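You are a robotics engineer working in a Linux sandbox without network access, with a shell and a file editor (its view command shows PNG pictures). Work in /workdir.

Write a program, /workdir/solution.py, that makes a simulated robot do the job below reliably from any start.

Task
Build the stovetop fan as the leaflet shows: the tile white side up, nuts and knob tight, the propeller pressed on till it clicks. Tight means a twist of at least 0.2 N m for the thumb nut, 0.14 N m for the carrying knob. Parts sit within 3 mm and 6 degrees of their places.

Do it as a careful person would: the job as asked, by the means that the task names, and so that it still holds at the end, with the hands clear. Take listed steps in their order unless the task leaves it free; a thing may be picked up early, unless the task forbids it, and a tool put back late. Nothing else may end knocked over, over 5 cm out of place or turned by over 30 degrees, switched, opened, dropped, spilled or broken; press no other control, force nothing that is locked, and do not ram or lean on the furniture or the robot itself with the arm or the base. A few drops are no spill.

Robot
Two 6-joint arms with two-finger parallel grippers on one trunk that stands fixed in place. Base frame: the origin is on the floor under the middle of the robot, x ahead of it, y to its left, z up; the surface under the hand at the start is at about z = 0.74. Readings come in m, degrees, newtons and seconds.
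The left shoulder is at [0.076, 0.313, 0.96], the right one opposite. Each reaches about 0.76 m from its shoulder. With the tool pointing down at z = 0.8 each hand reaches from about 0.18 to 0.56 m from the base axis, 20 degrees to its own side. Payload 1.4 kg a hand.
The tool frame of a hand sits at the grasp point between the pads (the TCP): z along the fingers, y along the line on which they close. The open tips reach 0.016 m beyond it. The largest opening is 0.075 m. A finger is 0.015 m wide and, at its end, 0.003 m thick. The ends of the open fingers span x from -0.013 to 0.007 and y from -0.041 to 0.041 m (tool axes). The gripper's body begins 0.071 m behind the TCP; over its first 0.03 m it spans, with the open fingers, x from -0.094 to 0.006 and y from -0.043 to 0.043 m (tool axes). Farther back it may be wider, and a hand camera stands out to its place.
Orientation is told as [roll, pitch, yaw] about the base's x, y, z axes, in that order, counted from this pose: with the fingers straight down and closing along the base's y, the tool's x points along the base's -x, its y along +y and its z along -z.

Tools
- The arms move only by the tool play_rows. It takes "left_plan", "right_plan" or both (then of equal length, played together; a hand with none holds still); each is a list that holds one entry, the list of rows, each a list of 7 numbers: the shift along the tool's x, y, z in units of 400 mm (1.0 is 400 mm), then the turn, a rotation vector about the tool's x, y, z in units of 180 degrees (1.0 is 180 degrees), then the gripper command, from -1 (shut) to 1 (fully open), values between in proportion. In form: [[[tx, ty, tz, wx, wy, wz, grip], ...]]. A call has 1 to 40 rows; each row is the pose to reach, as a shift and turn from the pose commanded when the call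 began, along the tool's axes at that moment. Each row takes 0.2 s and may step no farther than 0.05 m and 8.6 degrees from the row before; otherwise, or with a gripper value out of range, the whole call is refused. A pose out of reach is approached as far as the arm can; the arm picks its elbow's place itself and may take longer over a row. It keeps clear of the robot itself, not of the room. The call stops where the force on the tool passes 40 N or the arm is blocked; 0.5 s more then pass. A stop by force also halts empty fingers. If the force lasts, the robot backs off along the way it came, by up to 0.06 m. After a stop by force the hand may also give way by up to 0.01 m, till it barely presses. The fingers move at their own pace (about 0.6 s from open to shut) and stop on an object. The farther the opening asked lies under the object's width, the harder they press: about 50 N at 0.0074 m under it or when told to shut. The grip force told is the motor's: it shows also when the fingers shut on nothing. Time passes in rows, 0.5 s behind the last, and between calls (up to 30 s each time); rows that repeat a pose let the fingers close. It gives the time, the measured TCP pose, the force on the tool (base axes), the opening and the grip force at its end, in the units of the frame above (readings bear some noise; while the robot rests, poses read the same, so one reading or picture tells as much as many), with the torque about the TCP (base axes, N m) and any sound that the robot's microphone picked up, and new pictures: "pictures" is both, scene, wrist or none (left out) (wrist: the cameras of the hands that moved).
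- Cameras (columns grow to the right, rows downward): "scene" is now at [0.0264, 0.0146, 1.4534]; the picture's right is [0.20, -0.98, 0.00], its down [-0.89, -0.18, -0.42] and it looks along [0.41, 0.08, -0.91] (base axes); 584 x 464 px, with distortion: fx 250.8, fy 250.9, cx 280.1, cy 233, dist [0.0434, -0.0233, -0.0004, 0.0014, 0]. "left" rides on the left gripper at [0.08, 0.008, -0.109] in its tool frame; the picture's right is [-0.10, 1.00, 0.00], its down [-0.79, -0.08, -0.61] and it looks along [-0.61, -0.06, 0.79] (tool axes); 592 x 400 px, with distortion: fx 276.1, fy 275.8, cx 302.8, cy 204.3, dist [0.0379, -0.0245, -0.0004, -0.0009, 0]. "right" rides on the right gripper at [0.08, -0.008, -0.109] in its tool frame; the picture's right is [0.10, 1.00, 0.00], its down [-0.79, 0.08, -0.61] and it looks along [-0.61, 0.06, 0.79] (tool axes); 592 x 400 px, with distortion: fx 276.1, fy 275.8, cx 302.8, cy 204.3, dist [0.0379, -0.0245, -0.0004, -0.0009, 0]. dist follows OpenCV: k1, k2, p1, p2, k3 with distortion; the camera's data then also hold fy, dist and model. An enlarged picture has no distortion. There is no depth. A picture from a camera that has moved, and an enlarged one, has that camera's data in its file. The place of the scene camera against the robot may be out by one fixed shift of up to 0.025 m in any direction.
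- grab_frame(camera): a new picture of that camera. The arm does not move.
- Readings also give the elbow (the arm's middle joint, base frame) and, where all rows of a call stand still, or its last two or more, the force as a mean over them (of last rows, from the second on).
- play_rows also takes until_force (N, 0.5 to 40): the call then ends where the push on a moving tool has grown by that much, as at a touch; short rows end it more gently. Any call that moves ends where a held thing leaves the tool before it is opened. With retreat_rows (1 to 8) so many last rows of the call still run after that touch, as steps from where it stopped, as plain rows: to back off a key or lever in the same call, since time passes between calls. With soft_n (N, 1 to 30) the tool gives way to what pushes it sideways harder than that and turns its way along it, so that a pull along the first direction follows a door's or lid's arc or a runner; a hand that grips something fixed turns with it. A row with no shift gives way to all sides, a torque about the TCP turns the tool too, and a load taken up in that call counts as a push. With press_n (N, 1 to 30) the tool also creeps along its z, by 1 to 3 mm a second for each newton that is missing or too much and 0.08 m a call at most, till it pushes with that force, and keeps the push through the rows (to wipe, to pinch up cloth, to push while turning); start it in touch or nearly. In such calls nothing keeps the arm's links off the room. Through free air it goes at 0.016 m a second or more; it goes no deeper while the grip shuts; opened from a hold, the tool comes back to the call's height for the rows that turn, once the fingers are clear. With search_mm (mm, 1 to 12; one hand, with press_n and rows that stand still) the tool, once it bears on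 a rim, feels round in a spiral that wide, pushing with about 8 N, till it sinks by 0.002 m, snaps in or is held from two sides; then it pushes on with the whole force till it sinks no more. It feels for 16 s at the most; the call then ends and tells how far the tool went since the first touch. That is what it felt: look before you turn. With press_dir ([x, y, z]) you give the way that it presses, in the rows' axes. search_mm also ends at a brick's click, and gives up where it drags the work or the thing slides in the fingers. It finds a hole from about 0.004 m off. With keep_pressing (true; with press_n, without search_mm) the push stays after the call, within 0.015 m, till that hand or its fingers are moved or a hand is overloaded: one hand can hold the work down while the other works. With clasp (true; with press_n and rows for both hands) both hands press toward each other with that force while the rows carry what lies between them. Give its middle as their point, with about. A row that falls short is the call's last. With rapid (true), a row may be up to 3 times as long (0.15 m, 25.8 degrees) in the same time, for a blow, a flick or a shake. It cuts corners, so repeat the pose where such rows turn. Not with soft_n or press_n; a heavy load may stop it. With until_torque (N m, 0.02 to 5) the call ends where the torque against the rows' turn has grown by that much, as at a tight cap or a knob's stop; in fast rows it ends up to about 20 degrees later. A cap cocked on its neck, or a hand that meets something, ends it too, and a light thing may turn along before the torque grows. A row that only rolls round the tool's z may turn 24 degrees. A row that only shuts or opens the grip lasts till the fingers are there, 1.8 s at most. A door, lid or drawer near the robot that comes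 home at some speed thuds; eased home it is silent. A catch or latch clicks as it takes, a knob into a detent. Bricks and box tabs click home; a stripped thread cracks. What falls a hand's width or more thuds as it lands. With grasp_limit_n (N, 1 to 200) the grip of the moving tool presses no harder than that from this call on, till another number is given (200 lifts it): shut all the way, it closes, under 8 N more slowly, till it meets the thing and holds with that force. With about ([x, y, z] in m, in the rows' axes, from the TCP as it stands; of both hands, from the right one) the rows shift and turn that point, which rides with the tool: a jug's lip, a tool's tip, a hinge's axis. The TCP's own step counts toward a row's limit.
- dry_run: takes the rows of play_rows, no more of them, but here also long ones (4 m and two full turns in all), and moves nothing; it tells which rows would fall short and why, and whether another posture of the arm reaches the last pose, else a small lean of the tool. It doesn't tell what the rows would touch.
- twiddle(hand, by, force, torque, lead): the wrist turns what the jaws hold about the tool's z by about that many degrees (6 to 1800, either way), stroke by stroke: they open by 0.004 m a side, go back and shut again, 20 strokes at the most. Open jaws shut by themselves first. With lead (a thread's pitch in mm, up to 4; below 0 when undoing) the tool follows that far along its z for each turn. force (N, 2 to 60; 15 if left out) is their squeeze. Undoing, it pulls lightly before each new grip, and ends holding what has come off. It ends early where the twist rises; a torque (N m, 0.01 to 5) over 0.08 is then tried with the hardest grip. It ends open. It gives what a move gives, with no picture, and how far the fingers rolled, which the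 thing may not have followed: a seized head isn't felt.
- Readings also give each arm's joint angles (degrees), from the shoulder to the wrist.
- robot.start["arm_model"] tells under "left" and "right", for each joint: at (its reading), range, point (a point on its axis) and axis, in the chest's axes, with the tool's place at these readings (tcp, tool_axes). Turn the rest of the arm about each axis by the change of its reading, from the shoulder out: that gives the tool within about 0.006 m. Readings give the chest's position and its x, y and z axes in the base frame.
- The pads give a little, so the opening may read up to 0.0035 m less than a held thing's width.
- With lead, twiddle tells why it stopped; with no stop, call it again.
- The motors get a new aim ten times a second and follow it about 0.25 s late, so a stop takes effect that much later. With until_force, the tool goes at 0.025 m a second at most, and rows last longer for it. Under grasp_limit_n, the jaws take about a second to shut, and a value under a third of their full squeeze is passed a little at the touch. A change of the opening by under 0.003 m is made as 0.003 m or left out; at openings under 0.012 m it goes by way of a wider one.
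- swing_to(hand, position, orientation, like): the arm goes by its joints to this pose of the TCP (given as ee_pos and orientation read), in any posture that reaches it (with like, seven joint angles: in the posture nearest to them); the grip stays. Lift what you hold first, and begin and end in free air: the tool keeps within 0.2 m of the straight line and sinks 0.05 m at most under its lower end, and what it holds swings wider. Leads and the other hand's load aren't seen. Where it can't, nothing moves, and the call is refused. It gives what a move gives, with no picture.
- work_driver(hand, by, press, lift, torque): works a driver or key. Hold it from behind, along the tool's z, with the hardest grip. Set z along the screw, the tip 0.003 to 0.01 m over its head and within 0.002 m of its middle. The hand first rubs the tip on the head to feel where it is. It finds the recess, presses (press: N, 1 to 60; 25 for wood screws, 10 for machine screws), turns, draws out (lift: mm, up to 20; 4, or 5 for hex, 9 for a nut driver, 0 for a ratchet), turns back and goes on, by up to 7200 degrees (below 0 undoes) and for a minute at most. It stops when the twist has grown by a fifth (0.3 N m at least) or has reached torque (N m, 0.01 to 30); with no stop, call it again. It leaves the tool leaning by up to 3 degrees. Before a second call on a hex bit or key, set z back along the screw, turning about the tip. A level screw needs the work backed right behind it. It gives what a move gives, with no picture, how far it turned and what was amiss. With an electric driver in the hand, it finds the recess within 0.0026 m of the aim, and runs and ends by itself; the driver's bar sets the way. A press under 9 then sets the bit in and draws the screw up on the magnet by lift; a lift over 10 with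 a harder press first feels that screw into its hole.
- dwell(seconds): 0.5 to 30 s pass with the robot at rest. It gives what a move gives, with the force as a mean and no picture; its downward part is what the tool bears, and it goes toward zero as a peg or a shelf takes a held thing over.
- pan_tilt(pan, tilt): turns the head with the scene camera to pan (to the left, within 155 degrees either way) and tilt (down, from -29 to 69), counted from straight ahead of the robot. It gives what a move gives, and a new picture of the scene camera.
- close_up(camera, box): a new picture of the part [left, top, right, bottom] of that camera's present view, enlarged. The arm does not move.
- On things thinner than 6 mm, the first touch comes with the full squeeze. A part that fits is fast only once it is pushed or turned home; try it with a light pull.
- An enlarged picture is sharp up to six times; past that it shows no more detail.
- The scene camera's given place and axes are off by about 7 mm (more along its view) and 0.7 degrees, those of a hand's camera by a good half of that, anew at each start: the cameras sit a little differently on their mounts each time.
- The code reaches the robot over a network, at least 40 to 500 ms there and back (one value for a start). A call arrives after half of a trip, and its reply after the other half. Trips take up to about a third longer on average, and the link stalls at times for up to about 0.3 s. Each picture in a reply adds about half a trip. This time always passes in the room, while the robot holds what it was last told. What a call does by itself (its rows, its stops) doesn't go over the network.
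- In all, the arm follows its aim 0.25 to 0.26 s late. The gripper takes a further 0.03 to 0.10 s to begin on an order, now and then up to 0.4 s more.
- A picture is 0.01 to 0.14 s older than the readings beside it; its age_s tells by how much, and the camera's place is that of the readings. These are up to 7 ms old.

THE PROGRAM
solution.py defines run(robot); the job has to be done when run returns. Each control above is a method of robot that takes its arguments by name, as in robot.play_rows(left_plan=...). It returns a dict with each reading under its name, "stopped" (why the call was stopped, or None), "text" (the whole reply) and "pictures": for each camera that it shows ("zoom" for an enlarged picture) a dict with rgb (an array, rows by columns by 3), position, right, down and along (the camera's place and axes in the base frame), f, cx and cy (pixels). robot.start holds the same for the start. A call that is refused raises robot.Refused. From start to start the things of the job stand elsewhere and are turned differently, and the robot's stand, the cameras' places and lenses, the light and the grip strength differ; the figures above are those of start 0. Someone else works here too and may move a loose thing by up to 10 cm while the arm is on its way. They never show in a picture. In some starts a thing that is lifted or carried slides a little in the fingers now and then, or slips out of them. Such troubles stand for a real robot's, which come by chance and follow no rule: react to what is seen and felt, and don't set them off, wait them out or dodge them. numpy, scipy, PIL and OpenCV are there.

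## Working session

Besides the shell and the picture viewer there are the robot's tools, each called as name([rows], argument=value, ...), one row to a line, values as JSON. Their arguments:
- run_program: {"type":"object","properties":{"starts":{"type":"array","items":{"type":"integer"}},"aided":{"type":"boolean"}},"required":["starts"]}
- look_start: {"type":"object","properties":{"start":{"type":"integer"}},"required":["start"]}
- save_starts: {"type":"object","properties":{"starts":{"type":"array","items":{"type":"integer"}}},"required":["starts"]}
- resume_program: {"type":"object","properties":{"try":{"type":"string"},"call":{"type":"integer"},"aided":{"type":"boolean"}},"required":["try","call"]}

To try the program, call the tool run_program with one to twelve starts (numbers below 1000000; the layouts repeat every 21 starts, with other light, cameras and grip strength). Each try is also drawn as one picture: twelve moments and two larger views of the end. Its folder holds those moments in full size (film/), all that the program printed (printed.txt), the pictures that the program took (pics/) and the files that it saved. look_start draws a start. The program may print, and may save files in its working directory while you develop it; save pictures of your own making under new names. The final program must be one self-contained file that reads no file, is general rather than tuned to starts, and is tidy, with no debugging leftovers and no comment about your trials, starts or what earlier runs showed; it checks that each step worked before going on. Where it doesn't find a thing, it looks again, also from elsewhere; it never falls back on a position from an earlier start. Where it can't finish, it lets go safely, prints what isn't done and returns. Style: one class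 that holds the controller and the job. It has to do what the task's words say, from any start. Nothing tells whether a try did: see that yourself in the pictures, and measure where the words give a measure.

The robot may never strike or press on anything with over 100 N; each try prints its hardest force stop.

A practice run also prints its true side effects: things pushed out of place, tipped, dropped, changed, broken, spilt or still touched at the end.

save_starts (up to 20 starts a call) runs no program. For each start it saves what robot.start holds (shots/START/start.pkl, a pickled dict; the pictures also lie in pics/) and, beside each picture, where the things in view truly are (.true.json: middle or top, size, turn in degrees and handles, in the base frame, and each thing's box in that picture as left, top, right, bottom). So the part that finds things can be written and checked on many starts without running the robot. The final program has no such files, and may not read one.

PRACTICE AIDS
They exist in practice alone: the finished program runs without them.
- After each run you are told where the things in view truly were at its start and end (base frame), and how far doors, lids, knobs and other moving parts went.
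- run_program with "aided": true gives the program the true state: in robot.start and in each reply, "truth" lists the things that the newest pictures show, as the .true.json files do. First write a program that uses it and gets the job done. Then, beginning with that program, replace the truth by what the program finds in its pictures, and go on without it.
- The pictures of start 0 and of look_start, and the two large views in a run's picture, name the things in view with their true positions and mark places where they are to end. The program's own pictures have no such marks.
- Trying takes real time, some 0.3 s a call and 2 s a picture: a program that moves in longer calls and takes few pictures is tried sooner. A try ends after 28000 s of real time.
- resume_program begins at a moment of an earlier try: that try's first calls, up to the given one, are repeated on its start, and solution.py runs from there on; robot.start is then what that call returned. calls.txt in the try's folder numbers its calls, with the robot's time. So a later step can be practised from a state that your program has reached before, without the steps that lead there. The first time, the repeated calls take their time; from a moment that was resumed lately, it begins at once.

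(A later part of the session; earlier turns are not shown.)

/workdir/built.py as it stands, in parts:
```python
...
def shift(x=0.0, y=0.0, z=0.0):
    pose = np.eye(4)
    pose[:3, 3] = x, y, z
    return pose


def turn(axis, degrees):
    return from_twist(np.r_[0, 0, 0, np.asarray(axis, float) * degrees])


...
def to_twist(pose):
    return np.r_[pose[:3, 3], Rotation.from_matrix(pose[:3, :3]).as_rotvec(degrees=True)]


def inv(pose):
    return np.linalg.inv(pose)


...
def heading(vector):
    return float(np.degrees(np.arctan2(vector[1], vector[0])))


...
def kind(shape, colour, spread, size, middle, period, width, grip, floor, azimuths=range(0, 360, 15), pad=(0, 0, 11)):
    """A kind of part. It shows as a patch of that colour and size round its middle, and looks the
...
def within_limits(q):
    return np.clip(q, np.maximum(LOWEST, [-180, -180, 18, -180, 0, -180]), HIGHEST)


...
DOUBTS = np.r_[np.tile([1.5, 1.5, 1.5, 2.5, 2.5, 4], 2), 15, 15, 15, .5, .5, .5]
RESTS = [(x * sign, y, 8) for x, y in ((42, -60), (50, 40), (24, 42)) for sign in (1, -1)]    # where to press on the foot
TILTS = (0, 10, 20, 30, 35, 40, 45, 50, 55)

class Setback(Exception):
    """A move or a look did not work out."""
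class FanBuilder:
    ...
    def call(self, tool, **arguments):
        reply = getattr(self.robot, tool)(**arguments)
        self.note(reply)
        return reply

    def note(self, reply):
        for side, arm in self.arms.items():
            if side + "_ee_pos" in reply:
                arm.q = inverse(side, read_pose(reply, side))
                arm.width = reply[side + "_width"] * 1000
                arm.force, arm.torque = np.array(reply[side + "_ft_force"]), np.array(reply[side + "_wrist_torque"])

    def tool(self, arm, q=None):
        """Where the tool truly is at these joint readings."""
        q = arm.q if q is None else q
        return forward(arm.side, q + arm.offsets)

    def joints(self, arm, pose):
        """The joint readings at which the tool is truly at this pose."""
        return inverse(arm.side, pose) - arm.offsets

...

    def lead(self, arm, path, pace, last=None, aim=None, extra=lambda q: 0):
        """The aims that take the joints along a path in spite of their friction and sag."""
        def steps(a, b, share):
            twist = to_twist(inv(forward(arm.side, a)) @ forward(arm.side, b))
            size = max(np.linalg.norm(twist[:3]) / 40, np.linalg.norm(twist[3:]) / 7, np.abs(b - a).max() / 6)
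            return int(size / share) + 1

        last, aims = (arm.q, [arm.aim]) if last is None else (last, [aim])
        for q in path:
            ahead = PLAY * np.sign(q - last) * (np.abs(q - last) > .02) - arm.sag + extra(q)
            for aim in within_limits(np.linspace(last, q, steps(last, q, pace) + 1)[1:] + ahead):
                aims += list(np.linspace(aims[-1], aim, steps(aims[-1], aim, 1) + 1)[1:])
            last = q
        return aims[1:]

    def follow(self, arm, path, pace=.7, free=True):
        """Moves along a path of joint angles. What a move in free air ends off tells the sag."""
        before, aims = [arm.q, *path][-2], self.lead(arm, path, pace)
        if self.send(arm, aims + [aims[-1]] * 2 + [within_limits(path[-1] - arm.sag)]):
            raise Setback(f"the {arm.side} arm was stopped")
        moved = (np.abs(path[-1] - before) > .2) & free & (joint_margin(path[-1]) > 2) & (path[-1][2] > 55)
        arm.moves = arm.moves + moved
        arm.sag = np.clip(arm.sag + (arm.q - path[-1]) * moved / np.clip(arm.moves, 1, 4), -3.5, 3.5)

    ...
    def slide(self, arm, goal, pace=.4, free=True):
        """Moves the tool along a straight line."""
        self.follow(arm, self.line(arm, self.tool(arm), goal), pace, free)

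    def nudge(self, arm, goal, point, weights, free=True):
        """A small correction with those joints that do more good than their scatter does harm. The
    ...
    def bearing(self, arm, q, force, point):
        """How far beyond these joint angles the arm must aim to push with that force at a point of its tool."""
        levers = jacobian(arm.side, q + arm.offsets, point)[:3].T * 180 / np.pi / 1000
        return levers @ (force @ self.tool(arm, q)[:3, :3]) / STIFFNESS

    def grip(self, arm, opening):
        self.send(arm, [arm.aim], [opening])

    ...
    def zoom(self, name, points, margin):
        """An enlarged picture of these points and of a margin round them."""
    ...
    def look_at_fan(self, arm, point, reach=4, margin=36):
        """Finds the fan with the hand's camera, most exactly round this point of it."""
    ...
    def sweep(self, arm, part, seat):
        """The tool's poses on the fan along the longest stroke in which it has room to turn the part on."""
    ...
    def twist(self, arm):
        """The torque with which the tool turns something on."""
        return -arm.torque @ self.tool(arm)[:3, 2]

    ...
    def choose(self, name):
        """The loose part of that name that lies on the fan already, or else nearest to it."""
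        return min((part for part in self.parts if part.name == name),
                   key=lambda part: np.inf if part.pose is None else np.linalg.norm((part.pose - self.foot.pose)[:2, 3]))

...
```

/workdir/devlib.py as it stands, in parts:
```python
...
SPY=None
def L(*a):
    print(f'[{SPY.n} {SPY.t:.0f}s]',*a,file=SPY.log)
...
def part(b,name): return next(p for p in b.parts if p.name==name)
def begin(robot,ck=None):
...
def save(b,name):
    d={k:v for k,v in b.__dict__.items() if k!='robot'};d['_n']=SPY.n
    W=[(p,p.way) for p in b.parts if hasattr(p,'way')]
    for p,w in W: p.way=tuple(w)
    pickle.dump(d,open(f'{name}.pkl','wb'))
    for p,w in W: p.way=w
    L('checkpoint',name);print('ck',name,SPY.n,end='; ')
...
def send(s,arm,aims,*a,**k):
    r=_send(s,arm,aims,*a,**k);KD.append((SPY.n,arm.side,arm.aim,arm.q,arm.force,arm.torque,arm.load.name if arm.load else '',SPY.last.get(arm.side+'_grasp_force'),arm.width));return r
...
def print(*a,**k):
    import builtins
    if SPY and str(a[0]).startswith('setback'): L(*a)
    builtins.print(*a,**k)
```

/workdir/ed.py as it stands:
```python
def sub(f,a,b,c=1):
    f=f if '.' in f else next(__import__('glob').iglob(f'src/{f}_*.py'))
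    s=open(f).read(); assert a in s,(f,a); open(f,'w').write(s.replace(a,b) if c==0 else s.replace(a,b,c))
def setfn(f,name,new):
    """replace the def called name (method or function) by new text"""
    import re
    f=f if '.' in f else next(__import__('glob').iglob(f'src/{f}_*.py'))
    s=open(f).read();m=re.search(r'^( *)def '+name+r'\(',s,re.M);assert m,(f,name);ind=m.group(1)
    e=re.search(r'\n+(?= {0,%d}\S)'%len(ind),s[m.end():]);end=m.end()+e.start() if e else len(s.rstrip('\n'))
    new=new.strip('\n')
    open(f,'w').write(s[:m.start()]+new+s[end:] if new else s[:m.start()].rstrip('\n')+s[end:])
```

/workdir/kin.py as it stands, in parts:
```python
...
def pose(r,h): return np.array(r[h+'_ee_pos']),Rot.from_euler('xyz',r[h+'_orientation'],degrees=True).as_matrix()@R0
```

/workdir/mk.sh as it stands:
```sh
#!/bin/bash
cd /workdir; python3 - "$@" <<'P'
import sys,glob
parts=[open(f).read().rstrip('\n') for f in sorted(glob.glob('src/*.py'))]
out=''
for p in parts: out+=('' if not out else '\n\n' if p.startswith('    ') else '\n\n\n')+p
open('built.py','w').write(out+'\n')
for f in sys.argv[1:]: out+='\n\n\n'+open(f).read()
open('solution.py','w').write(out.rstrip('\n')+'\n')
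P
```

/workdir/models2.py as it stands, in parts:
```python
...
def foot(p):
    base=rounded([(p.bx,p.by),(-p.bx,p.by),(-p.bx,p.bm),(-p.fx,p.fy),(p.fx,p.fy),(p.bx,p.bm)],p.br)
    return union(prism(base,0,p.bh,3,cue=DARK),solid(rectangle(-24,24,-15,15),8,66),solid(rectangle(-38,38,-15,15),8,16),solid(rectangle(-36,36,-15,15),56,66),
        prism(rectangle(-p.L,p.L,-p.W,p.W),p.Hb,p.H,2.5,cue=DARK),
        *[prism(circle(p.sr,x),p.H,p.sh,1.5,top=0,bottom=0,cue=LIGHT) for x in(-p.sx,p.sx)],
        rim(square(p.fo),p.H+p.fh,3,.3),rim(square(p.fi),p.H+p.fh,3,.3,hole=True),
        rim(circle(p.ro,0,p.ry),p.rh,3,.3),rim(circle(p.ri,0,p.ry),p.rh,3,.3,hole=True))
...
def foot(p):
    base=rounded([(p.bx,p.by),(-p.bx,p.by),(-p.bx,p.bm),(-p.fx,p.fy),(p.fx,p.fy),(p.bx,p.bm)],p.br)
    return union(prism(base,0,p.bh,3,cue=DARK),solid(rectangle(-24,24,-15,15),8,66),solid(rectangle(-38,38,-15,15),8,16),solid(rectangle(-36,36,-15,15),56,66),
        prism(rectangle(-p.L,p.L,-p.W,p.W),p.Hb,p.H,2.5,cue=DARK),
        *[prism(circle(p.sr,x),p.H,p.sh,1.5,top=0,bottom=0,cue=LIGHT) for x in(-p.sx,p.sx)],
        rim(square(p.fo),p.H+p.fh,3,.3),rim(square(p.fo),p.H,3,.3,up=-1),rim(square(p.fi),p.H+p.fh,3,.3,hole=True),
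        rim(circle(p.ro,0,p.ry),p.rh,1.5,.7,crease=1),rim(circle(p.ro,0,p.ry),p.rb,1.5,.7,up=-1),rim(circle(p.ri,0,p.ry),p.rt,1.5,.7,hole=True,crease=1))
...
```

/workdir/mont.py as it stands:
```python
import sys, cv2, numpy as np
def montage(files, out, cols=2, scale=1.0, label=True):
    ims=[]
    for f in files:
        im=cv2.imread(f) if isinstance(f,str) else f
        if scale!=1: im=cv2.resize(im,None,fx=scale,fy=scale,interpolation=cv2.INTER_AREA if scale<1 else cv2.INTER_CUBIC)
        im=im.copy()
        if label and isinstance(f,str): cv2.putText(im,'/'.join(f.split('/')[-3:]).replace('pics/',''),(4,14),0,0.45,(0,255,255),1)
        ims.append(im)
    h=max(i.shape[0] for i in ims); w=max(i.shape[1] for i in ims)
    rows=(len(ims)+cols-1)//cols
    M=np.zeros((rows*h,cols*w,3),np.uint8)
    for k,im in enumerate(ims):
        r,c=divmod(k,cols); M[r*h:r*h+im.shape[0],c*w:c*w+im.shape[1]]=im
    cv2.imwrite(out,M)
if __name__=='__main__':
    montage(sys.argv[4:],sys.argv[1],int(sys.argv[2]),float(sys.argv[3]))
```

View /workdir/start0/pics/000_scene.png

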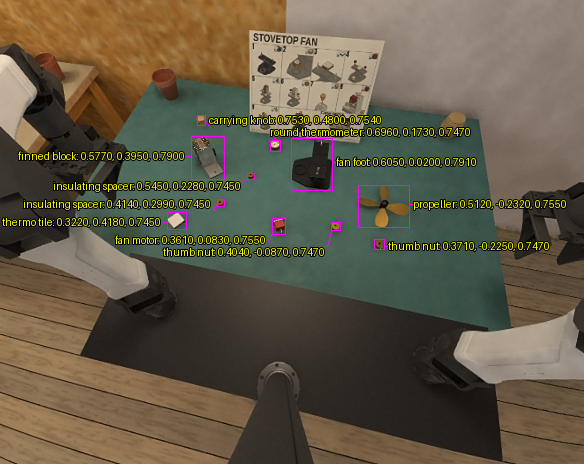

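```bash
cd /workdir && ls runs | tail -50 | tr '\n' ' '; ls tmp | head -100 | tr '\n' ' '; ls runs/001*/ runs/001*/pics | head -40; cat shots/0/pics/*scene.true.json | head -60
```

```text
008_start3 008_start4 008_start5 008_start6 008_start7 008_start8 008_start9 009_start1 009_start8 010_start1 011_start0 011_start12 011_start14 011_start16 011_start3 011_start5 011_start9 012_start1 012_start5 013_start1 014_start1 015_start1 016_start1 017_start1 018_start1 019_start1 020_start1 021_start1 022_start1 023_start1 024_start1 025_start1 026_start1 027_start1 028_start1 029_start1 030_start1 031_start1 032_start1 033_start1 034_start1 035_start1 036_start1 037_start1 038_start1 039_start1 040_start1 041_start1 042_start1 043_start1 O.pkl V.pkl V2.pkl m.png m2.png m3.png runs/001_start0/:
calls.txt
film
film.png
pics
printed.txt
solution.py

runs/001_start0/pics:
000_left.json
000_left.png
000_right.json
000_right.png
000_scene.json
000_scene.png
001_zoom.json
001_zoom.png
002_zoom.json
002_zoom.png
003_zoom.json
003_zoom.png
004_zoom.json
004_zoom.png
005_zoom.json
005_zoom.png
006_zoom.json
006_zoom.png
007_zoom.json
007_zoom.png
008_zoom.json
008_zoom.png
009_zoom.json
009_zoom.png
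010_zoom.json
010_zoom.png
011_zoom.json
011_zoom.png
{"time_s": 0.0, "things": [{"name": "fan foot", "centre": [0.605, 0.02, 0.791], "size": [0.15, 0.137, 0.103], "yaw": -178.0, "tilt": 0, "foot_top_z": [0.74, 0.843], "box": [291, 138, 332, 190]}, {"name": "round thermometer", "centre": [0.696, 0.173, 0.747], "size": [0.038, 0.038, 0.015], "yaw": -50.0, "tilt": 0, "foot_top_z": [0.74, 0.755], "box": [270, 140, 280, 151]}, {"name": "thermo tile", "centre": [0.322, 0.418, 0.745], "size": [0.04, 0.04, 0.01], "yaw": -35.0, "tilt": 0, "foot_top_z": [0.74, 0.75], "box": [167, 212, 186, 229]}, {"name": "finned block", "centre": [0.577, 0.395, 0.79], "size": [0.15, 0.059, 0.101], "yaw": 45.0, "tilt": 0, "foot_top_z": [0.74, 0.841], "box": [191, 136, 224, 179]}, {"name": "fan motor", "centre": [0.361, 0.083, 0.755], "size": [0.038, 0.03, 0.043], "yaw": -63.0, "tilt": 90, "foot_top_z": [0.74, 0.77], "box": [272, 218, 285, 234]}, {"name": "insulating spacer", "centre": [0.545, 0.228, 0.745], "size": [0.022, 0.022, 0.01], "yaw": -2.0, "tilt": 0, "foot_top_z": [0.74, 0.75], "box": [247, 173, 254, 179]}, {"name": "insulating spacer", "centre": [0.414, 0.299, 0.745], "size": [0.022, 0.022, 0.01], "yaw": -24.0, "tilt": 0, "foot_top_z": [0.74, 0.75], "box": [217, 199, 224, 206]}, {"name": "thumb nut", "centre": [0.404, -0.087, 0.747], "size": [0.027, 0.027, 0.014], "yaw": 116.0, "tilt": 0, "foot_top_z": [0.74, 0.754], "box": [331, 222, 340, 230]}, {"name": "thumb nut", "centre": [0.371, -0.225, 0.747], "size": [0.027, 0.027, 0.014], "yaw": -102.0, "tilt": 0, "foot_top_z": [0.74, 0.754], "box": [374, 239, 384, 249]}, {"name": "carrying knob", "centre": [0.753, 0.48, 0.754], "size": [0.03, 0.03, 0.029], "yaw": -85.0, "tilt": 0, "foot_top_z": [0.74, 0.769], "box": [197, 115, 205, 125]}, {"name":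 "propeller", "centre": [0.512, -0.232, 0.755], "size": [0.16, 0.16, 0.031], "yaw": -3.0, "tilt": 0, "foot_top_z": [0.74, 0.771], "box": [358, 185, 409, 227]}]}
```

```bash
cd /workdir && python3 - <<'P'
from PIL import Image
import glob
fs=sorted(glob.glob('runs/001_start0/pics/*zoom.png'))
print(len(fs))
P
python3 mont.py tmp/m.png 4 0.6 $(ls runs/001_start0/pics/0{01,02,03,04,05,06,07,08,09,10,11,12}_zoom.png); cat runs/043_start1/printed.txt | tail -30
```

```text
11ls: cannot access 'runs/001_start0/pics/012_zoom.png': No such file or directory
```

View /workdir/tmp/m.png

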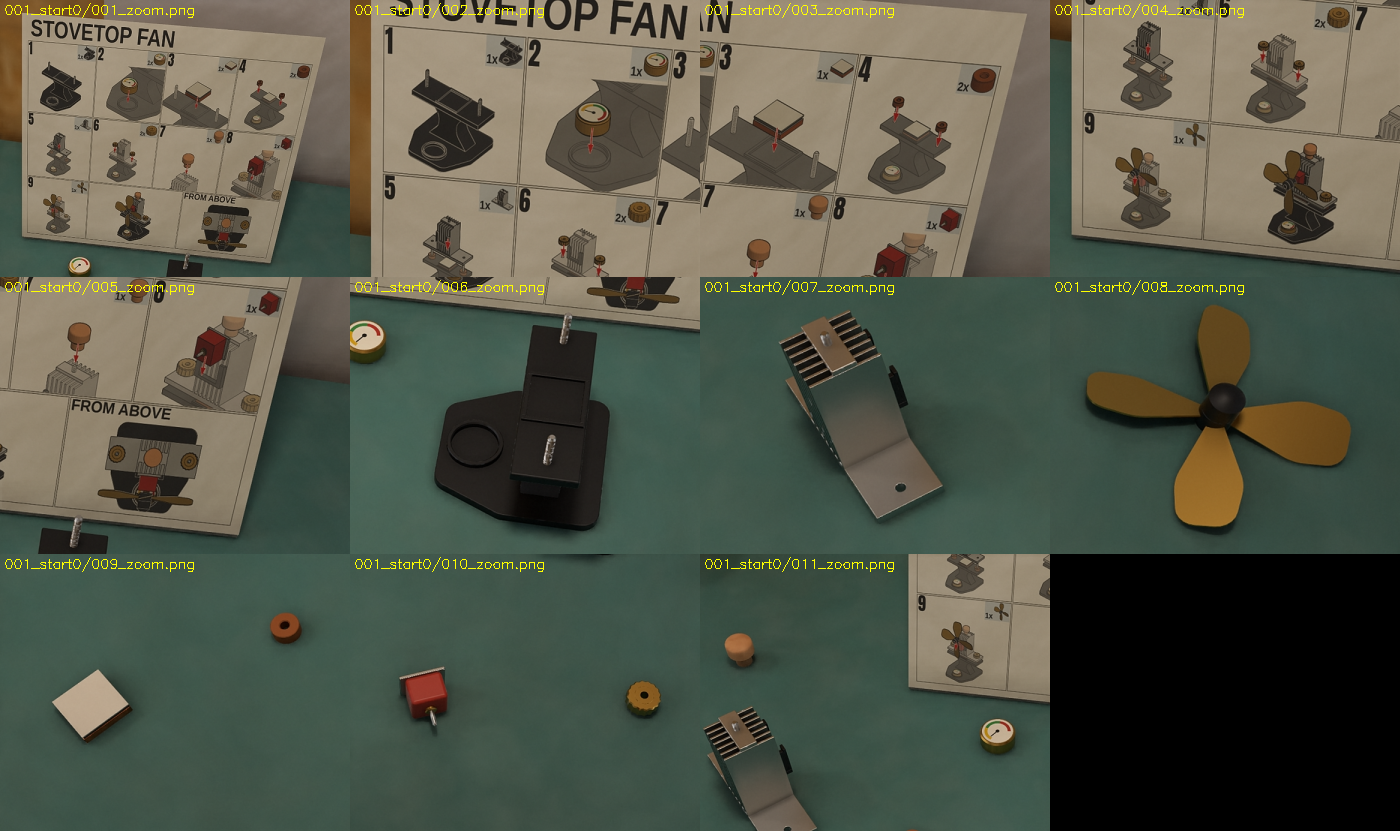

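```bash
cd /workdir && ./lg 038 150 | grep -v "^$" | head -90; ./lg 043 200 | head -40
```

```text
[504 754s] steady [-0.2 -1.  -2.2] [  1.72   5.24   3.11 -17.51   1.06   3.6 ]
[507 757s] HEIGHT 6.20 q 0.68 fan [307.73  70.7  744.33] -14.8
[507 757s] checkpoint held
[510 760s] hand [ 1.55 -1.19 -1.11  0.13  0.1   0.09]
[511 768s] stroke 0 T 0.08 w 26.4 g 12.9 F [-1.5 -4.  -1. ] lag [-0.39  1.31 -1.78  1.05  0.05  2.46] holder [-0.4 -0.2 -2.7]
[512 774s] stroke 1 T 0.04 w 26.9 g 17.3 F [-1.4 -4.7 -0.3] lag [-0.34  0.92 -0.96  0.34 -0.02  2.02] holder [-0.2  0.  -1.7]
[513 781s] stroke 2 T 0.11 w 26.5 g 15.9 F [-0.9 -5.  -0.8] lag [-0.35  1.38 -1.94  1.22  0.12  2.39] holder [ 0.1 -0.7 -1.9]
[514 788s] stroke 3 T 0.07 w 26.5 g 17.1 F [-1.7 -4.9  0.2] lag [-0.3   1.55 -1.95  0.99  0.02  2.15] holder [ 0.2  0.1 -1.1]
[515 795s] stroke 4 T 0.10 w 26.9 g 16.9 F [-1.3 -4.8  0.6] lag [-0.34  1.4  -1.76  0.87  0.09  2.21] holder [ 0.8 -1.2 -0.9]
[516 802s] stroke 5 T 0.07 w 26.4 g 14.7 F [-0.8 -5.2  0.7] lag [-0.29  1.18 -1.26  0.39 -0.01  2.08] holder [ 0.6 -0.7 -1.6]
[517 808s] stroke 6 T 0.07 w 26.7 g 17.5 F [-1.6 -4.1  0.7] lag [-0.36  1.5  -2.    1.01  0.08  2.09] holder [ 0.9 -0.6 -2.3]
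[518 815s] stroke 7 T 0.07 w 26.9 g 16.9 F [-0.8 -5.6 -0.6] lag [-0.34  1.31 -1.54  0.74  0.09  2.21] holder [ 0.6 -0.3 -1.4]
[522 819s] HEIGHT 5.05 q 0.66 fan [306.6   71.44 744.47] -14.9
[525 822s] hand [ 0.43 -1.36 -2.35  0.32 -0.16  0.09]
[526 830s] stroke 8 T 0.05 w 26.4 g 14.5 F [-1.4 -4.1 -0.4] lag [-0.36  1.23 -1.73  0.94  0.05  2.22] holder [ 0.3 -0.4 -1.2]
[527 836s] stroke 9 T 0.03 w 26.9 g 17.1 F [-2.9 -4.1  0.1] lag [-0.28  1.32 -1.74  0.85  0.2   2.4 ] holder [ 0.5  0.  -0.5]
[528 843s] stroke 10 T 0.07 w 26.4 g 15.1 F [-0.8 -3.7  0.4] lag [-0.46  1.48 -1.69  1.    0.15  2.11] holder [ 0.2 -1.2  0.1]
[529 850s] stroke 11 T 0.08 w 26.4 g 15.9 F [-0.8 -5.4  0.6] lag [-0.38  0.99 -1.08  0.4   0.02  2.01] holder [ 0.5  0.2 -0.9]
[530 857s] stroke 12 T 0.06 w 26.7 g 16.6 F [-1.7 -4.2 -0.7] lag [-0.3   1.35 -1.73  0.82  0.06  2.38] holder [ 0.3  0.  -0.6]
[531 864s] stroke 13 T 0.10 w 26.2 g 15.8 F [-1.4 -5.3 -0.3] lag [-0.38  1.25 -1.53  0.67 -0.04  2.11] holder [ 0.3 -0.3 -1. ]
[532 871s] stroke 14 T 0.07 w 26.5 g 16.9 F [-2.1 -4.9 -0.8] lag [-0.33  1.32 -1.79  0.91  0.06  2.36] holder [ 0.5 -0.7 -0.7]
[533 877s] stroke 15 T 0.06 w 26.7 g 16.6 F [-0.9 -4.2  0.6] lag [-0.34  1.46 -1.88  0.8  -0.02  2.35] holder [-0.6 -0.3 -1.7]
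[537 880s] HEIGHT 3.91 q 0.64 fan [305.12  72.58 744.88] -14.6
[540 883s] hand [-0.48 -1.5  -2.72  0.25 -0.27  0.25]
[541 891s] stroke 16 T 0.08 w 26.2 g 17.0 F [-1.5 -4.   0.7] lag [-0.3   1.28 -1.61  0.94  0.35  2.42] holder [ 0.1 -0.6 -1. ]
[542 898s] stroke 17 T 0.07 w 26.5 g 16.6 F [-1.2 -3.9  0.3] lag [-0.41  1.18 -1.38  0.83  0.19  2.21] holder [ 0.1 -0.1 -1.4]
[543 904s] stroke 18 T 0.04 w 26.5 g 16.5 F [-1.7 -5.4  0.3] lag [-0.37  1.47 -1.85  1.28  0.35  2.13] holder [ 1.4 -0.4 -0.6]
[544 911s] stroke 19 T 0.11 w 26.2 g 9.9 F [-2.1 -5.3 -0.3] lag [-0.46  1.27 -1.75  1.24  0.21  2.26] holder [ 0.2  0.  -0.8]
[545 918s] stroke 20 T 0.06 w 26.5 g 17.0 F [-2.8 -4.5  0.5] lag [-0.37  1.45 -1.94  1.25  0.22  2.34] holder [ 0.4 -0.1 -0.3]
[546 925s] stroke 21 T 0.07 w 26.4 g 16.1 F [-2.4 -5.6 -0.3] lag [-0.35  1.19 -1.58  0.94  0.26  2.27] holder [ 0.8 -0.3  0.1]
[547 931s] stroke 22 T 0.07 w 26.4 g 10.5 F [-2.3 -5.6  0.1] lag [-0.47  1.16 -1.47  0.94  0.19  2.16] holder [ 0.2  0.  -0.4]
[548 938s] stroke 23 T 0.07 w 26.5 g 16.7 F [-2.4 -5.7  0.5] lag [-0.35  1.01 -1.33  0.81  0.17  2.08] holder [ 0.3 -0.4  0.2]
[552 941s] HEIGHT 3.08 q 0.65 fan [304.35  72.45 744.67] -15.4
[555 944s] hand [ 0.04  0.69 -2.88  0.21 -0.16 -0.41]
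[556 952s] stroke 24 T 0.06 w 26.2 g 15.4 F [-2.3 -3.9  0.1] lag [-0.39  1.24 -1.42  0.8   0.24  2.55] holder [ 0.2 -0.3 -1.2]
[557 958s] stroke 25 T 0.12 w 26.4 g 16.3 F [-2.4 -4.6 -0.5] lag [-0.43  1.12 -1.31  0.72  0.43  2.41] holder [ 0.1 -0.2  0.3]
[558 965s] stroke 26 T 0.06 w 26.5 g 16.9 F [-2.5 -5.6 -0.5] lag [-0.48  0.89 -0.97  0.43  0.03  1.98] holder [ 0.8 -0.3 -0.3]
[559 972s] stroke 27 T 0.04 w 26.4 g 9.4 F [-2.  -5.  -0.9] lag [-0.45  1.11 -1.38  0.82  0.13  2.09] holder [ 0.7  0.5 -1.2]
[560 979s] stroke 28 T 0.05 w 26.5 g 16.9 F [-1.7 -5.2 -0.1] lag [-0.45  1.08 -1.3   0.7   0.19  2.1 ] holder [ 0.9  0.9 -0.2]
[561 986s] stroke 29 T 0.07 w 26.5 g 16.1 F [-2.3 -5.1 -0.4] lag [-0.49  1.08 -1.2   0.6   0.19  2.06] holder [-0.2 -0.6 -0.5]
[562 992s] stroke 30 T 0.06 w 26.4 g 10.5 F [-0.9 -5.3 -0.1] lag [-0.45  0.86 -0.88  0.28  0.24  2.01] holder [-0.6  0.9 -1.1]
[563 999s] stroke 31 T 0.05 w 26.5 g 16.7 F [-2.8 -5.2  0. ] lag [-0.4   0.9  -1.    0.43  0.18  2.06] holder [ 0.1 -0.1 -0.5]
[567 1002s] HEIGHT 2.07 q 0.68 fan [304.09  72.65 744.33] -15.6
[570 1005s] hand [ 0.15 -0.07 -2.71  0.14  0.05 -0.16]
[571 1013s] stroke 32 T 0.07 w 26.5 g 16.3 F [-2.6 -3.6  0.1] lag [-0.37  1.47 -1.88  0.96  0.09  2.42] holder [ 0.2 -0.9  0.3]
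[572 1020s] stroke 33 T 0.05 w 26.4 g 10.9 F [-0.6 -3.4 -0.5] lag [-0.39  0.89 -1.01  0.31  0.08  1.81] holder [-0.2  0.8 -0.4]
[573 1027s] stroke 34 T 0.06 w 26.5 g 16.3 F [-1.3 -4.8 -0.2] lag [-0.4   1.08 -1.36  0.55  0.03  2.01] holder [ 1.   1.1 -1.3]
[574 1034s] stroke 35 T 0.05 w 26.4 g 16.2 F [-1.3 -6.4 -0.1] lag [-0.29  1.26 -1.75  0.87  0.33  1.99] holder [0.8 0.3 0.4]
[575 1041s] stroke 36 T 0.10 w 26.4 g 16.4 F [-1.9 -5.6  0. ] lag [-0.41  1.12 -1.28  0.62  0.28  2.17] holder [ 1.  -0.6 -0.6]
[576 1048s] stroke 37 T 0.08 w 26.5 g 16.3 F [-2.4 -3.9 -0.1] lag [-0.39  1.17 -1.33  0.75  0.38  1.58] holder [-0.9  0.8 -0.2]
[577 1054s] stroke 38 T 0.05 w 26.2 g 16.7 F [-2.8 -4.9  0.7] lag [-0.5   0.82 -0.85  0.28  0.31  1.9 ] holder [ 0.2 -0.4 -0.7]
[578 1061s] stroke 39 T 0.09 w 26.5 g 17.0 F [-1.1 -4.9  0.3] lag [-0.35  0.94 -0.99  0.22  0.25  2.15] holder [ 0.1 -0.7  0.3]
[582 1064s] HEIGHT 0.93 q 0.56 fan [303.27  72.72 744.25] -15.8
[585 1067s] hand [-0.48 -1.43 -3.04  0.39 -0.38 -0.11]
[586 1075s] stroke 40 T 0.05 w 26.5 g 16.9 F [-1.6 -3.8 -0.2] lag [-0.43  1.34 -1.47  0.82  0.2   2.26] holder [ 0.1 -0.4 -0.6]
[587 1082s] stroke 41 T 0.08 w 26.4 g 10.6 F [-1.8 -3.3 -0.5] lag [-0.38  1.13 -1.55  0.75  0.26  2.53] holder [-0.1 -0.8 -0.9]
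[588 1088s] stroke 42 T 0.05 w 26.5 g 16.5 F [-1.4 -4.6 -0.8] lag [-0.45  0.8  -0.82  0.43  0.15  1.95] holder [-0.9  0.1  1.2]
[589 1095s] stroke 43 T 0.12 w 26.4 g 16.1 F [-1.9 -5.   0.1] lag [-0.49  1.18 -1.39  0.75  0.21  2.61] holder [-0.2 -0.8  0.2]
[590 1102s] stroke 44 T 0.21 w 26.9 g 18.6 F [-2.5 -4.6  0.3] lag [-0.58  1.2  -1.28  0.67  0.35  3.41] holder [0.4 0.3 0. ]
[591 1108s] stroke 45 T 0.26 w 26.4 g 16.1 F [-1.2 -4.1 -0.3] lag [-0.41  0.75 -0.56  1.02 -0.04  3.17] holder [-0.2  0.5 -1. ]
[592 1115s] stroke 46 T 0.20 w 26.2 g 14.6 F [-1.  -4.2  0.2] lag [-0.28  1.53 -1.99  1.61 -0.11  3.2 ] holder [-0.6  0.4 -0.1]
[596 1118s] Traceback (most recent call last):
<run_path>.Setback: the fan does not show
[696 1208s] hand [ -0.97  -0.3   -1.74  -0.52   0.31 -14.81] fan [301.82  73.83 744.69] -16.1
[698 1212s] pressed 20 out of reach [-0.1  0.7  4. ] 0.02
[700 1214s] 1 out of reach dq6 0.2 T 0.05 F [-1.3  1.5  3.2] lag [-0.02  0.15  0.4  -0.38 -0.32 -0.01]  
[701 1216s] relaxed T -0.03 [-1.8 -1.7 -1.4]
[704 1217s] hand [ -0.99  -0.41  -1.84  -0.7    0.45 -14.53] fan [302.65  73.21 744.78] -16.4
[711 1224s] hand [ -0.41  -0.33   0.6    0.04   0.34 -12.27] fan [302.9   73.36 745.26] -16.1
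[713 1228s] pressed 20 out of reach [-0.4  1.2  3.5] -0.01
[715 1230s] 1 out of reach dq6 0.0 T -0.01 F [-0.3  1.   2.7] lag [-0.06  0.28  0.17 -0.2  -0.37  0.05]  
[716 1232s] relaxed T -0.01 [0.1 0.  0. ]
[719 1233s] hand [ -0.41  -0.37   0.6    0.02   0.35 -12.18] fan [302.82  73.26 744.88] -16.1
[726 1240s] hand [ -0.23  -0.47  -0.38  -0.3    0.26 -14.45] fan [302.26  73.06 745.08] -15.9
[727 1242s] pressed 10 None [0.4 0.9 7.9] 0.03
[728 1243s] 1 None dq6 0.7 T 0.16 F [-1.6 -4.7  8.5] lag [-0.43  3.65  0.89 -0.25 -1.84  1.26]  
[731 1244s] 2 None dq6 1.6 T 0.17 F [-1.4 -5.2  8.6] lag [-0.45  3.63  0.89 -0.37 -1.83  1.54] hand [ -0.18  -0.38  -0.44  -0.67   0.5  -12.95] fan [300.66  72.61 741.78] -16.3 
[732 1246s] 3 None dq6 2.8 T 0.20 F [-0.8 -5.1  8.4] lag [-0.47  3.54  1.05 -0.55 -1.85  1.43]  
[735 1247s] 4 None dq6 3.3 T 0.19 F [-0.1 -2.7  8.7] lag [-0.51  3.75  0.7  -0.37 -1.91  2.08] hand [ -0.28  -0.47  -0.37  -0.61   0.64 -11.01] fan [300.78  72.44 742.22] -16.2 
[736 1250s] 5 None dq6 4.5 T 0.20 F [-0.2 -1.3 10.4] lag [-0.49  3.71  0.76 -0.46 -1.83  2.  ]  
[739 1250s] 6 None dq6 5.3 T 0.24 F [ 0.1 -2.2  8.7] lag [-0.53  3.95  0.36 -0.19 -1.84  2.36] hand [-0.23 -0.63 -0.2  -0.39  0.67 -8.72] fan [300.32  72.69 741.99] -16.0 
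[740 1253s] 7 None dq6 6.9 T 0.21 F [-2.6 -3.5  8.8] lag [-0.5   3.57  0.96 -0.75 -1.84  1.9 ]  
[743 1254s] 8 None dq6 7.4 T 0.25 F [-0.6 -3.1  8.6] lag [-0.54  3.7   0.74 -0.69 -1.85  2.55] hand [-0.13 -0.35 -0.51 -0.42  0.6  -7.04] fan [300.58  72.12 741.64] -16.5 
[744 1256s] 9 None dq6 8.7 T 0.32 F [-2.6 -5.8  9. ] lag [-0.53  3.72  0.66 -0.61 -1.83  2.36]  
[747 1257s] 10 None dq6 9.6 T 0.31 F [-0.8 -3.6  8.4] lag [-0.53  3.76  0.61 -0.65 -1.72  2.66] hand [-0.07 -0.04 -0.85 -0.61  0.57 -4.85] fan [301.14  72.07 741.57] -16.7 
[748 1260s] relaxed T 0.02 [-0.8 -0.4  0.9]
[751 1261s] hand [-0.09  0.   -0.6  -0.62  0.61 -4.47] fan [302.46  73.27 744.97] -16.5
[758 1268s] hand [ -0.86  -0.27  -3.32  -0.68   0.16 -14.66] fan [302.17  73.78 744.78] -16.5
[759 1271s] pressed 0 None [ 0.6 -0.7 -0.3] 0.03
[760 1272s] 1 None dq6 0.4 T 0.14 F [-2.1 -5.4  0.5] lag [-0.24  1.05 -0.81  0.4   0.1   1.52]  
[763 1273s] 2 None dq6 0.7 T 0.27 F [-2.4 -5.2 -0.4] lag [-0.24  1.24 -1.11  0.57  0.17  2.41] hand [ -0.85  -0.2   -3.36  -0.7    0.15 -14.52] fan [303.03  71.89 744.13] -17.5 
[764 1275s] 3 None dq6 1.2 T 0.32 F [-0.5 -4.3 -0.2] lag [-0.31  1.44 -1.47  0.82  0.08  3.04]  
[767 1276s] 4 None dq6 2.5 T 0.29 F [ 0.3 -3.3  0.4] lag [-0.27  1.14 -1.01  0.64  0.12  2.88] hand [ -0.96  -0.18  -3.26  -0.75   0.19 -13.48] fan [303.46  72.22 744.62] -18.4 
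[768 1278s] 5 None dq6 3.8 T 0.36 F [-3.1 -5.4 -0.3] lag [-0.33  1.04 -0.85  0.61  0.03  2.73]  
[771 1280s] 6 None dq6 4.5 T 0.26 F [ 0.  -3.  -0.1] lag [-0.32  1.16 -0.98  0.68  0.06  3.13] hand [ -0.82  -0.27  -3.44  -0.65   0.1  -12.62] fan [303.32  71.29 744.26] -19.7 
[772 1282s] 7 None dq6 5.8 T 0.34 F [-2.2 -5.8 -0.3] lag [-0.33  0.95 -0.63  0.48  0.02  3.02]  
[775 1283s] 8 None dq6 6.9 T 0.34 F [-1.3 -4.7  0.5] lag [-0.33  0.97 -0.73  0.62  0.02  3.02] hand [ -0.9   -0.43  -3.48  -0.34   0.02 -11.86] fan [302.26  69.58 743.95] -21.5 
[776 1285s] 9 None dq6 8.0 T 0.32 F [ 0.  -3.2 -0.3] lag [-0.33  1.08 -0.9   0.76  0.03  3.12]  
[779 1286s] 10 None dq6 9.2 T 0.34 F [-0.9 -5.1 -0.8] lag [-0.29  1.19 -1.07  0.9   0.02  3.05] hand [ -0.91  -0.29  -3.4   -0.38   0.06 -11.18] fan [302.25  67.85 744.17] -23.1 
[780 1288s] relaxed T 0.07 [-0.2 -1.6  0.1]
[783 1290s] hand [ -0.95  -0.47  -3.41  -0.32   0.06 -10.93] fan [302.26  69.22 744.75] -22.9
[790 1296s] hand [ -0.14  -0.25  -0.77  -0.17  -0.03 -13.42] fan [301.26  69.87 744.8 ] -23.0
[792 1300s] pressed 20 out of reach [-0.3  0.5  2.7] 0.01
```

```bash
cd /workdir && ./lg 036 170 | head -40; ./lg 037 170 | head -40; cat runs/037_start1/solution.py | tail -22
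```

```text
[440 0s] sweep right 11 -80.0 -130.0 0.00011459665254114654
[440 0s] there is no room to turn the nut
[440 0s] PICK nut ('right', 0, 0) [ 366.32 -327.39]
[457 696s] WATCH nut [-0.45 -2.44 29.56] tilt [0.5 0.5] yaw 139.8 w 26.2 q 0.72
[460 700s] WATCH nut [ 1.25 -0.55 10.85] tilt [-0.4  0.2] yaw 139.8 w 26.2 q 0.74
[463 703s] WATCH nut [-0.89  2.2   5.9 ] tilt [1.3 0. ] yaw 144.4 w 26.2 q 0.76
[466 705s] WATCH nut [-0.55  1.72  6.25] tilt [1.2 0. ] yaw 143.9 w 26.2 q 0.74
[469 708s] WATCH nut [0.44 1.66 6.02] tilt [ 0.9 -0. ] yaw 144.1 w 26.2 q 0.75
[472 711s] WATCH nut [ 0.19 -0.61 -5.42] tilt [1.8 0.3] yaw 143.7 w 26.2 q 0.69
[474 711s] WATCH nut [ 0.05 -0.53  0.97] tilt [ 2.6 -0.4] yaw 143.8 w 26.2 q 0.69
[482 725s] MEASURE nut [-0.41  0.68  0.4   2.12 -0.31  0.29]
[482 725s] Traceback (most recent call last):
_pickle.PicklingError: Can't pickle <class '<run_path>.Way'>: import of module '<run_path>' failed

[440 0s] PICK nut ('right', 0, 0) [ 366.32 -327.39]
[459 697s] WATCH nut [ 1.05 -3.03 32.17] tilt [0.3 0.9] yaw 139.6 w 26.2 q 0.74
[462 701s] WATCH nut [0.33 0.1  8.06] tilt [-0.3  0.2] yaw 139.6 w 26.2 q 0.77
[465 704s] WATCH nut [-1.    1.46  3.87] tilt [0.9 0.2] yaw 142.3 w 26.2 q 0.78
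[468 707s] WATCH nut [-0.58  1.21  4.19] tilt [0.7 0.1] yaw 142.3 w 26.2 q 0.78
[471 710s] WATCH nut [-0.42  1.18  4.28] tilt [0.5 0.2] yaw 142.3 w 26.2 q 0.79
[474 713s] WATCH nut [-0.51  1.43  4.09] tilt [0.6 0.2] yaw 142.4 w 26.2 q 0.79
[477 715s] WATCH nut [0.14 0.99 4.89] tilt [0.3 0.1] yaw 142.2 w 26.2 q 0.79
[480 719s] WATCH nut [ 0.41 -0.77 -5.16] tilt [1.4 0.3] yaw 142.0 w 26.2 q 0.70
[482 719s] WATCH nut [ 0.47 -0.86  1.34] tilt [1.4 0.3] yaw 142.0 w 26.2 q 0.71
[485 723s] WATCH nut [ 0.51 -0.81  1.35] tilt [ 1.  -0.3] yaw 142.2 w 26.2 q 0.71
[488 726s] WATCH nut [ 0.69 -1.12  1.88] tilt [-0.9  0.4] yaw 142.2 w 26.2 q 0.72
[491 729s] WATCH nut [ 0.84 -1.1   1.95] tilt [-1.   0.5] yaw 142.1 w 26.2 q 0.72
[495 737s] checkpoint nut1
[495 737s] Traceback (most recent call last):
<run_path>.Setback: there is no room to hold the foot

    b=begin(robot,'035_start1/block.pkl');b.note(robot.start)
    f=b.front;r=b.rear
    seat=shift(60*SIDES[f.side],0,90.6)
    n=b.choose('nut')
    a=b.insert(n,seat@shift(z=6),6.4,(0,10),.35);n.h=6
    save(b,'nut1')
    sw=b.sweep(f,n,seat@shift(z=2))
    keep=b.foot.pose
    b.steady(r,sw);L('steady',r.force,r.aim-r.q);b.foot.pose=keep
    b.slide(f,b.foot.pose@shift(z=20)@sw[-1]);height(b,f,n,seat)
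    save(b,'held')
    b.slide(f,b.foot.pose@sw[-1],.4,False);b.look_at_fan(f,seat[:3,3]);L('hand',to_twist(inv(b.foot.pose@sw[-1])@b.tool(f)))
    hi=0
    for k in b.run_down(f,n,sw):
        L('stroke',k,f'T {b.twist(f):.2f} w {f.width:.1f} g',SPY.last['right_grasp_force'],'F',f.force,'lag',f.aim-f.q,'holder',r.force)
        hi+=b.twist(f)>.19
        if k%8==7 or hi>=3:
            b.grip(f,n.kind.width+8);b.slide(f,b.foot.pose@shift(z=20)@sw[-1]);height(b,f,n,seat)
            b.slide(f,b.foot.pose@sw[-1],.4,False);b.look_at_fan(f,seat[:3,3]);L('hand',to_twist(inv(b.foot.pose@sw[-1])@b.tool(f)))
            if hi>=3 and n.h<1.5: break
            hi=0
    save(b,'down')
```

```bash
cd /workdir && cat > t.py <<'P'
from ed import *
setfn('o','steady','');setfn('o','relax','')
sub('k','RESTS = [(x * sign, y, 8) for x, y in ((42, -60), (50, 40), (24, 42)) for sign in (1, -1)]    # where to press on the foot\n','')
setfn('o','run_down','''
    def run_down(self, arm, part, sweep, strokes):
        """Turns the part with so many strokes of a light grip, or till it begins to resist."""
        wide, light = part.kind.width + 8, part.kind.width - 2.5
        path = [self.joints(arm, self.foot.pose @ tool) for tool in sweep]
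        for _ in range(strokes):
            back = self.lead(arm, path[::-1], 1)
            forth = self.lead(arm, path[1:], 1, path[0], back[-1])
            aims = [arm.aim, *back, back[-1], back[-1], *forth]
            self.insist(arm, aims, [wide] * (len(back) + 2) + [light] * (len(forth) + 1))
            if self.twist(arm) > .19:
                break
        self.grip(arm, wide)
''')
sub('k','''    def lead(self''','''    def insist(self, arm, aims, openings=None):
        reason = self.send(arm, aims, openings)
        if reason:
            raise Setback(f"the {arm.side} arm was stopped: {reason}")

    def lead(self''')
sub('k','''        if self.send(arm, aims + [aims[-1]] * 2 + [within_limits(path[-1] - arm.sag)]):
            raise Setback(f"the {arm.side} arm was stopped")
''','''        self.insist(arm, aims + [aims[-1]] * 2 + [within_limits(path[-1] - arm.sag)])
''')
P
python3 t.py && cat > dev_c.py <<'P'
@guarded
def run(robot):
    b=begin(robot,'040_start1/end.pkl');b.note(robot.start)
    r=b.rear;f=b.front
    n=b.choose('nut');seat=shift(-60,0,90.6);sw=b.sweep(f,n,seat@shift(z=2))
    def look():
        b.look_at_fan(f,seat[:3,3],4);return f"hand {to_twist(inv(b.foot.pose@sw[-1])@b.tool(f))[[0,1,2,5]]} fan {b.foot.pose[:2,3]} {heading(b.foot.pose[:3,0]):.1f}"
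    for F,start,N in ((12,sw[-6],14),(14,sw[-5],10)):
        b.slide(f,b.foot.pose@start,.4,False);b.look_at_fan(f,seat[:3,3],4);b.nudge(f,b.foot.pose@start,n.kind.pad,np.diag([1,1,1,.5,.5,.2]),False)
        b.grip(f,0);L(look())
        q0=f.q.copy();tool=b.tool(f);extra=lambda q:b.bearing(f,q,-F*Z,n.kind.pad)
        res=b.send(f,list(np.linspace(f.aim,q0-f.sag+extra(q0),5)[1:]));L('pressed',F,res,f.force,f'{b.twist(f):.2f}')
        last=q0
        for k in range(1,N+1):
            q=b.joints(f,tool@turn(Z,2*k))
            aims=b.lead(f,[q],1,last,f.aim,extra)
            res=b.send(f,aims+aims[-1:]*3);last=q
            L(k,res,f'dq6 {(f.q-q0)[5]:.1f} T {b.twist(f):.2f}','F',f.force,f'lag {(f.aim-f.q)[5]:.1f}',look() if k%2==0 else '',SPY.last.get('sound',''))
            if k==2: L(SPY.last.keys())
            if res: break
        b.send(f,list(np.linspace(f.aim,f.q-f.sag,5)[1:]));L('relaxed',f'T {b.twist(f):.2f}',f.force)
        b.grip(f,35);L(look())
    save(b,'tight')
P
./mk.sh devlib.py dev_c.py
```

```text
(no output)
```

resume_program(try="040_start1", call=689)

```text
start 1: the program ran to its end; ended at 1280 s after 72 calls; force stops 0; side effects: none; picture: runs/044_start1/film.png
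truly, at the start (base frame, m): fan foot middle [0.314, -0.025, 0.791], turned -60.0 degrees; round thermometer middle [0.57, -0.135, 0.747], turned -151.0 degrees; thermo tile middle [0.479, 0.093, 0.745], turned -38.0 degrees; finned block middle [0.587, 0.217, 0.79], turned -105.0 degrees; fan motor middle [0.453, -0.207, 0.755], turned -101.0 degrees; insulating spacer middle [0.545, 0.029, 0.745], turned 3.0 degrees; insulating spacer middle [0.477, 0.157, 0.745], turned 69.0 degrees; thumb nut middle [0.508, -0.279, 0.747], turned -176.0 degrees; thumb nut middle [0.381, -0.318, 0.747], turned 40.0 degrees; carrying knob middle [0.672, -0.027, 0.754], turned -23.0 degrees; propeller middle [0.539, -0.455, 0.755], turned 47.0 degrees
truly, at the end (base frame, m): fan foot middle [0.301, 0.058, 0.791], turned -19.0 degrees; round thermometer middle [0.289, 0.02, 0.755], turned -115.0 degrees; finned block middle [0.305, 0.072, 0.874], turned -19.0 degrees; fan motor middle [0.453, -0.207, 0.755], turned -101.0 degrees; thumb nut middle [0.508, -0.279, 0.747], turned -176.0 degrees; thumb nut middle [0.25, 0.095, 0.838], turned 138.0 degrees; carrying knob middle [0.672, -0.027, 0.754], turned -23.0 degrees; propeller middle [0.539, -0.455, 0.755], turned 47.0 degrees
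ck tight 761;
```

```bash
cd /workdir && ./lg 044 260
```

```text
[696 1209s] hand [  0.04  -0.99   1.33 -24.06] fan [300.31  71.98] -15.6
[697 1212s] pressed 12 None [-0.3 -1.5  8.2] 0.01
[698 1214s] 1 None dq6 1.5 T 0.11 F [-2.  -3.8 10.4] lag 1.3  
[701 1215s] 2 None dq6 3.4 T 0.19 F [-3.2 -4.6 10.4] lag 1.3 hand [  0.    -1.01   1.39 -20.62] fan [298.66  71.5 ] -15.9 
[701 1215s] dict_keys(['stopped', 'text', '3.12 times; it has an f, cx and cy of its own', 'pictures'])
[702 1218s] 3 None dq6 5.0 T 0.15 F [-2.5 -3.7  9.4] lag 1.6  
[705 1219s] 4 None dq6 6.6 T 0.20 F [-1.6 -3.3 10.3] lag 2.0 hand [  0.02  -0.88   1.42 -17.37] fan [299.34  72.12] -16.0 
[706 1222s] 5 None dq6 8.4 T 0.25 F [-1.1 -3.7  9.7] lag 2.1  
[709 1224s] 6 None dq6 9.5 T 0.24 F [-0.8 -2.4 10.5] lag 2.9 hand [ -0.03  -0.79   1.37 -14.44] fan [299.8   71.87] -16.2 
[710 1226s] 7 None dq6 11.8 T 0.33 F [-1.1 -3.7 10.3] lag 2.6  
[713 1228s] 8 None dq6 13.2 T 0.35 F [-2.2 -3.  10.2] lag 3.1 hand [ -0.08  -0.54   1.36 -10.9 ] fan [300.48  72.46] -16.4 
[714 1230s] 9 None dq6 15.3 T 0.40 F [-0.3 -4.8 10.5] lag 2.9  
[717 1232s] 10 None dq6 17.0 T 0.44 F [-0.6 -5.1 10.9] lag 3.1 hand [ 0.02 -0.45  1.33 -7.28] fan [300.31  71.84] -16.8 
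[718 1235s] 11 None dq6 18.8 T 0.43 F [-0.8 -2.8 10.2] lag 3.2  
[721 1236s] 12 None dq6 20.7 T 0.45 F [-1.4 -5.8 10.9] lag 3.2 hand [ 0.12 -0.18  1.08 -5.07] fan [299.7   71.04] -18.3 
[722 1239s] 13 None dq6 22.0 T 0.51 F [-1.2 -4.   9.3] lag 3.7  
[725 1241s] 14 None dq6 24.2 T 0.49 F [-0.9 -2.   9.5] lag 3.4 hand [ 0.21 -0.1   1.18 -3.03] fan [299.2   70.83] -20.0 
[726 1244s] relaxed T 0.06 [ 0.5  1.1 -0.4]
[729 1245s] hand [ 0.2   0.08  1.23 -2.83] fan [300.22  72.14] -19.8
[736 1253s] hand [  0.14  -0.74   1.64 -18.73] fan [298.42  70.49] -19.0
[737 1256s] pressed 14 None [-0.7 -1.5  9.5] 0.03
[738 1257s] 1 None dq6 0.4 T 0.27 F [-1.5 -4.7 11.5] lag 2.3  
[741 1259s] 2 None dq6 1.7 T 0.35 F [-1.4 -4.6 12.6] lag 2.9 hand [  0.09  -0.62   1.77 -17.22] fan [297.24  69.12] -19.7 
[741 1259s] dict_keys(['stopped', 'text', '3.12 times; it has an f, cx and cy of its own', 'pictures'])
[742 1261s] 3 None dq6 3.3 T 0.35 F [-0.6 -3.7 12.9] lag 3.2  
[745 1263s] 4 None dq6 5.9 T 0.37 F [ 0.3 -0.8 12.9] lag 2.6 hand [ -0.34  -0.47   1.91 -13.19] fan [297.34  69.58] -19.9 
[746 1266s] 5 None dq6 7.7 T 0.29 F [-1.2 -4.  12. ] lag 2.7  
[749 1267s] 6 None dq6 10.3 T 0.23 F [-0.3 -1.5 11.5] lag 1.9 hand [-1.11 -0.44  1.95 -8.43] fan [297.58  70.04] -19.6 
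[750 1270s] 7 None dq6 11.8 T 0.26 F [-2.  -4.1 12. ] lag 2.4  
[753 1272s] 8 None dq6 13.2 T 0.36 F [-1.1 -3.6 11.7] lag 2.8 hand [-1.38 -0.14  2.   -5.66] fan [297.99  69.93] -19.9 
[754 1274s] 9 None dq6 14.8 T 0.47 F [-1.4 -3.2 11.8] lag 3.2  
[757 1276s] 10 None dq6 16.2 T 0.43 F [-1.  -2.9 11.8] lag 3.6 hand [-1.61  0.21  1.79 -2.98] fan [298.36  69.67] -20.4 
[758 1278s] relaxed T 0.08 [-1.  -3.7 -0.2]
[761 1280s] hand [-2.04  0.1   1.99 -2.62] fan [299.55  70.9 ] -20.0
[761 1280s] checkpoint tight
```

```bash
cd /workdir && cat > dev_c.py <<'P'
@guarded
def run(robot):
    b=begin(robot,'040_start1/end.pkl');b.note(robot.start)
    b.call('dwell',seconds=.5)
P
./mk.sh devlib.py dev_c.py
```

```text
(no output)
```

resume_program(try="040_start1", call=689)

```text
start 1: the program ran to its end; ended at 1203 s after 1 calls; force stops 0; side effects: none; picture: runs/045_start1/film.png
truly, at the start (base frame, m): fan foot middle [0.314, -0.025, 0.791], turned -60.0 degrees; round thermometer middle [0.57, -0.135, 0.747], turned -151.0 degrees; thermo tile middle [0.479, 0.093, 0.745], turned -38.0 degrees; finned block middle [0.587, 0.217, 0.79], turned -105.0 degrees; fan motor middle [0.453, -0.207, 0.755], turned -101.0 degrees; insulating spacer middle [0.545, 0.029, 0.745], turned 3.0 degrees; insulating spacer middle [0.477, 0.157, 0.745], turned 69.0 degrees; thumb nut middle [0.508, -0.279, 0.747], turned -176.0 degrees; thumb nut middle [0.381, -0.318, 0.747], turned 40.0 degrees; carrying knob middle [0.672, -0.027, 0.754], turned -23.0 degrees; propeller middle [0.539, -0.455, 0.755], turned 47.0 degrees
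truly, at the end (base frame, m): fan foot middle [0.305, 0.061, 0.791], turned -16.0 degrees; round thermometer middle [0.295, 0.022, 0.755], turned -111.0 degrees; finned block middle [0.308, 0.075, 0.874], turned -15.0 degrees; thumb nut middle [0.508, -0.279, 0.747], turned -176.0 degrees; thumb nut middle [0.252, 0.094, 0.838], turned 167.0 degrees; carrying knob middle [0.672, -0.027, 0.754], turned -23.0 degrees; propeller middle [0.539, -0.455, 0.755], turned 47.0 degrees
```

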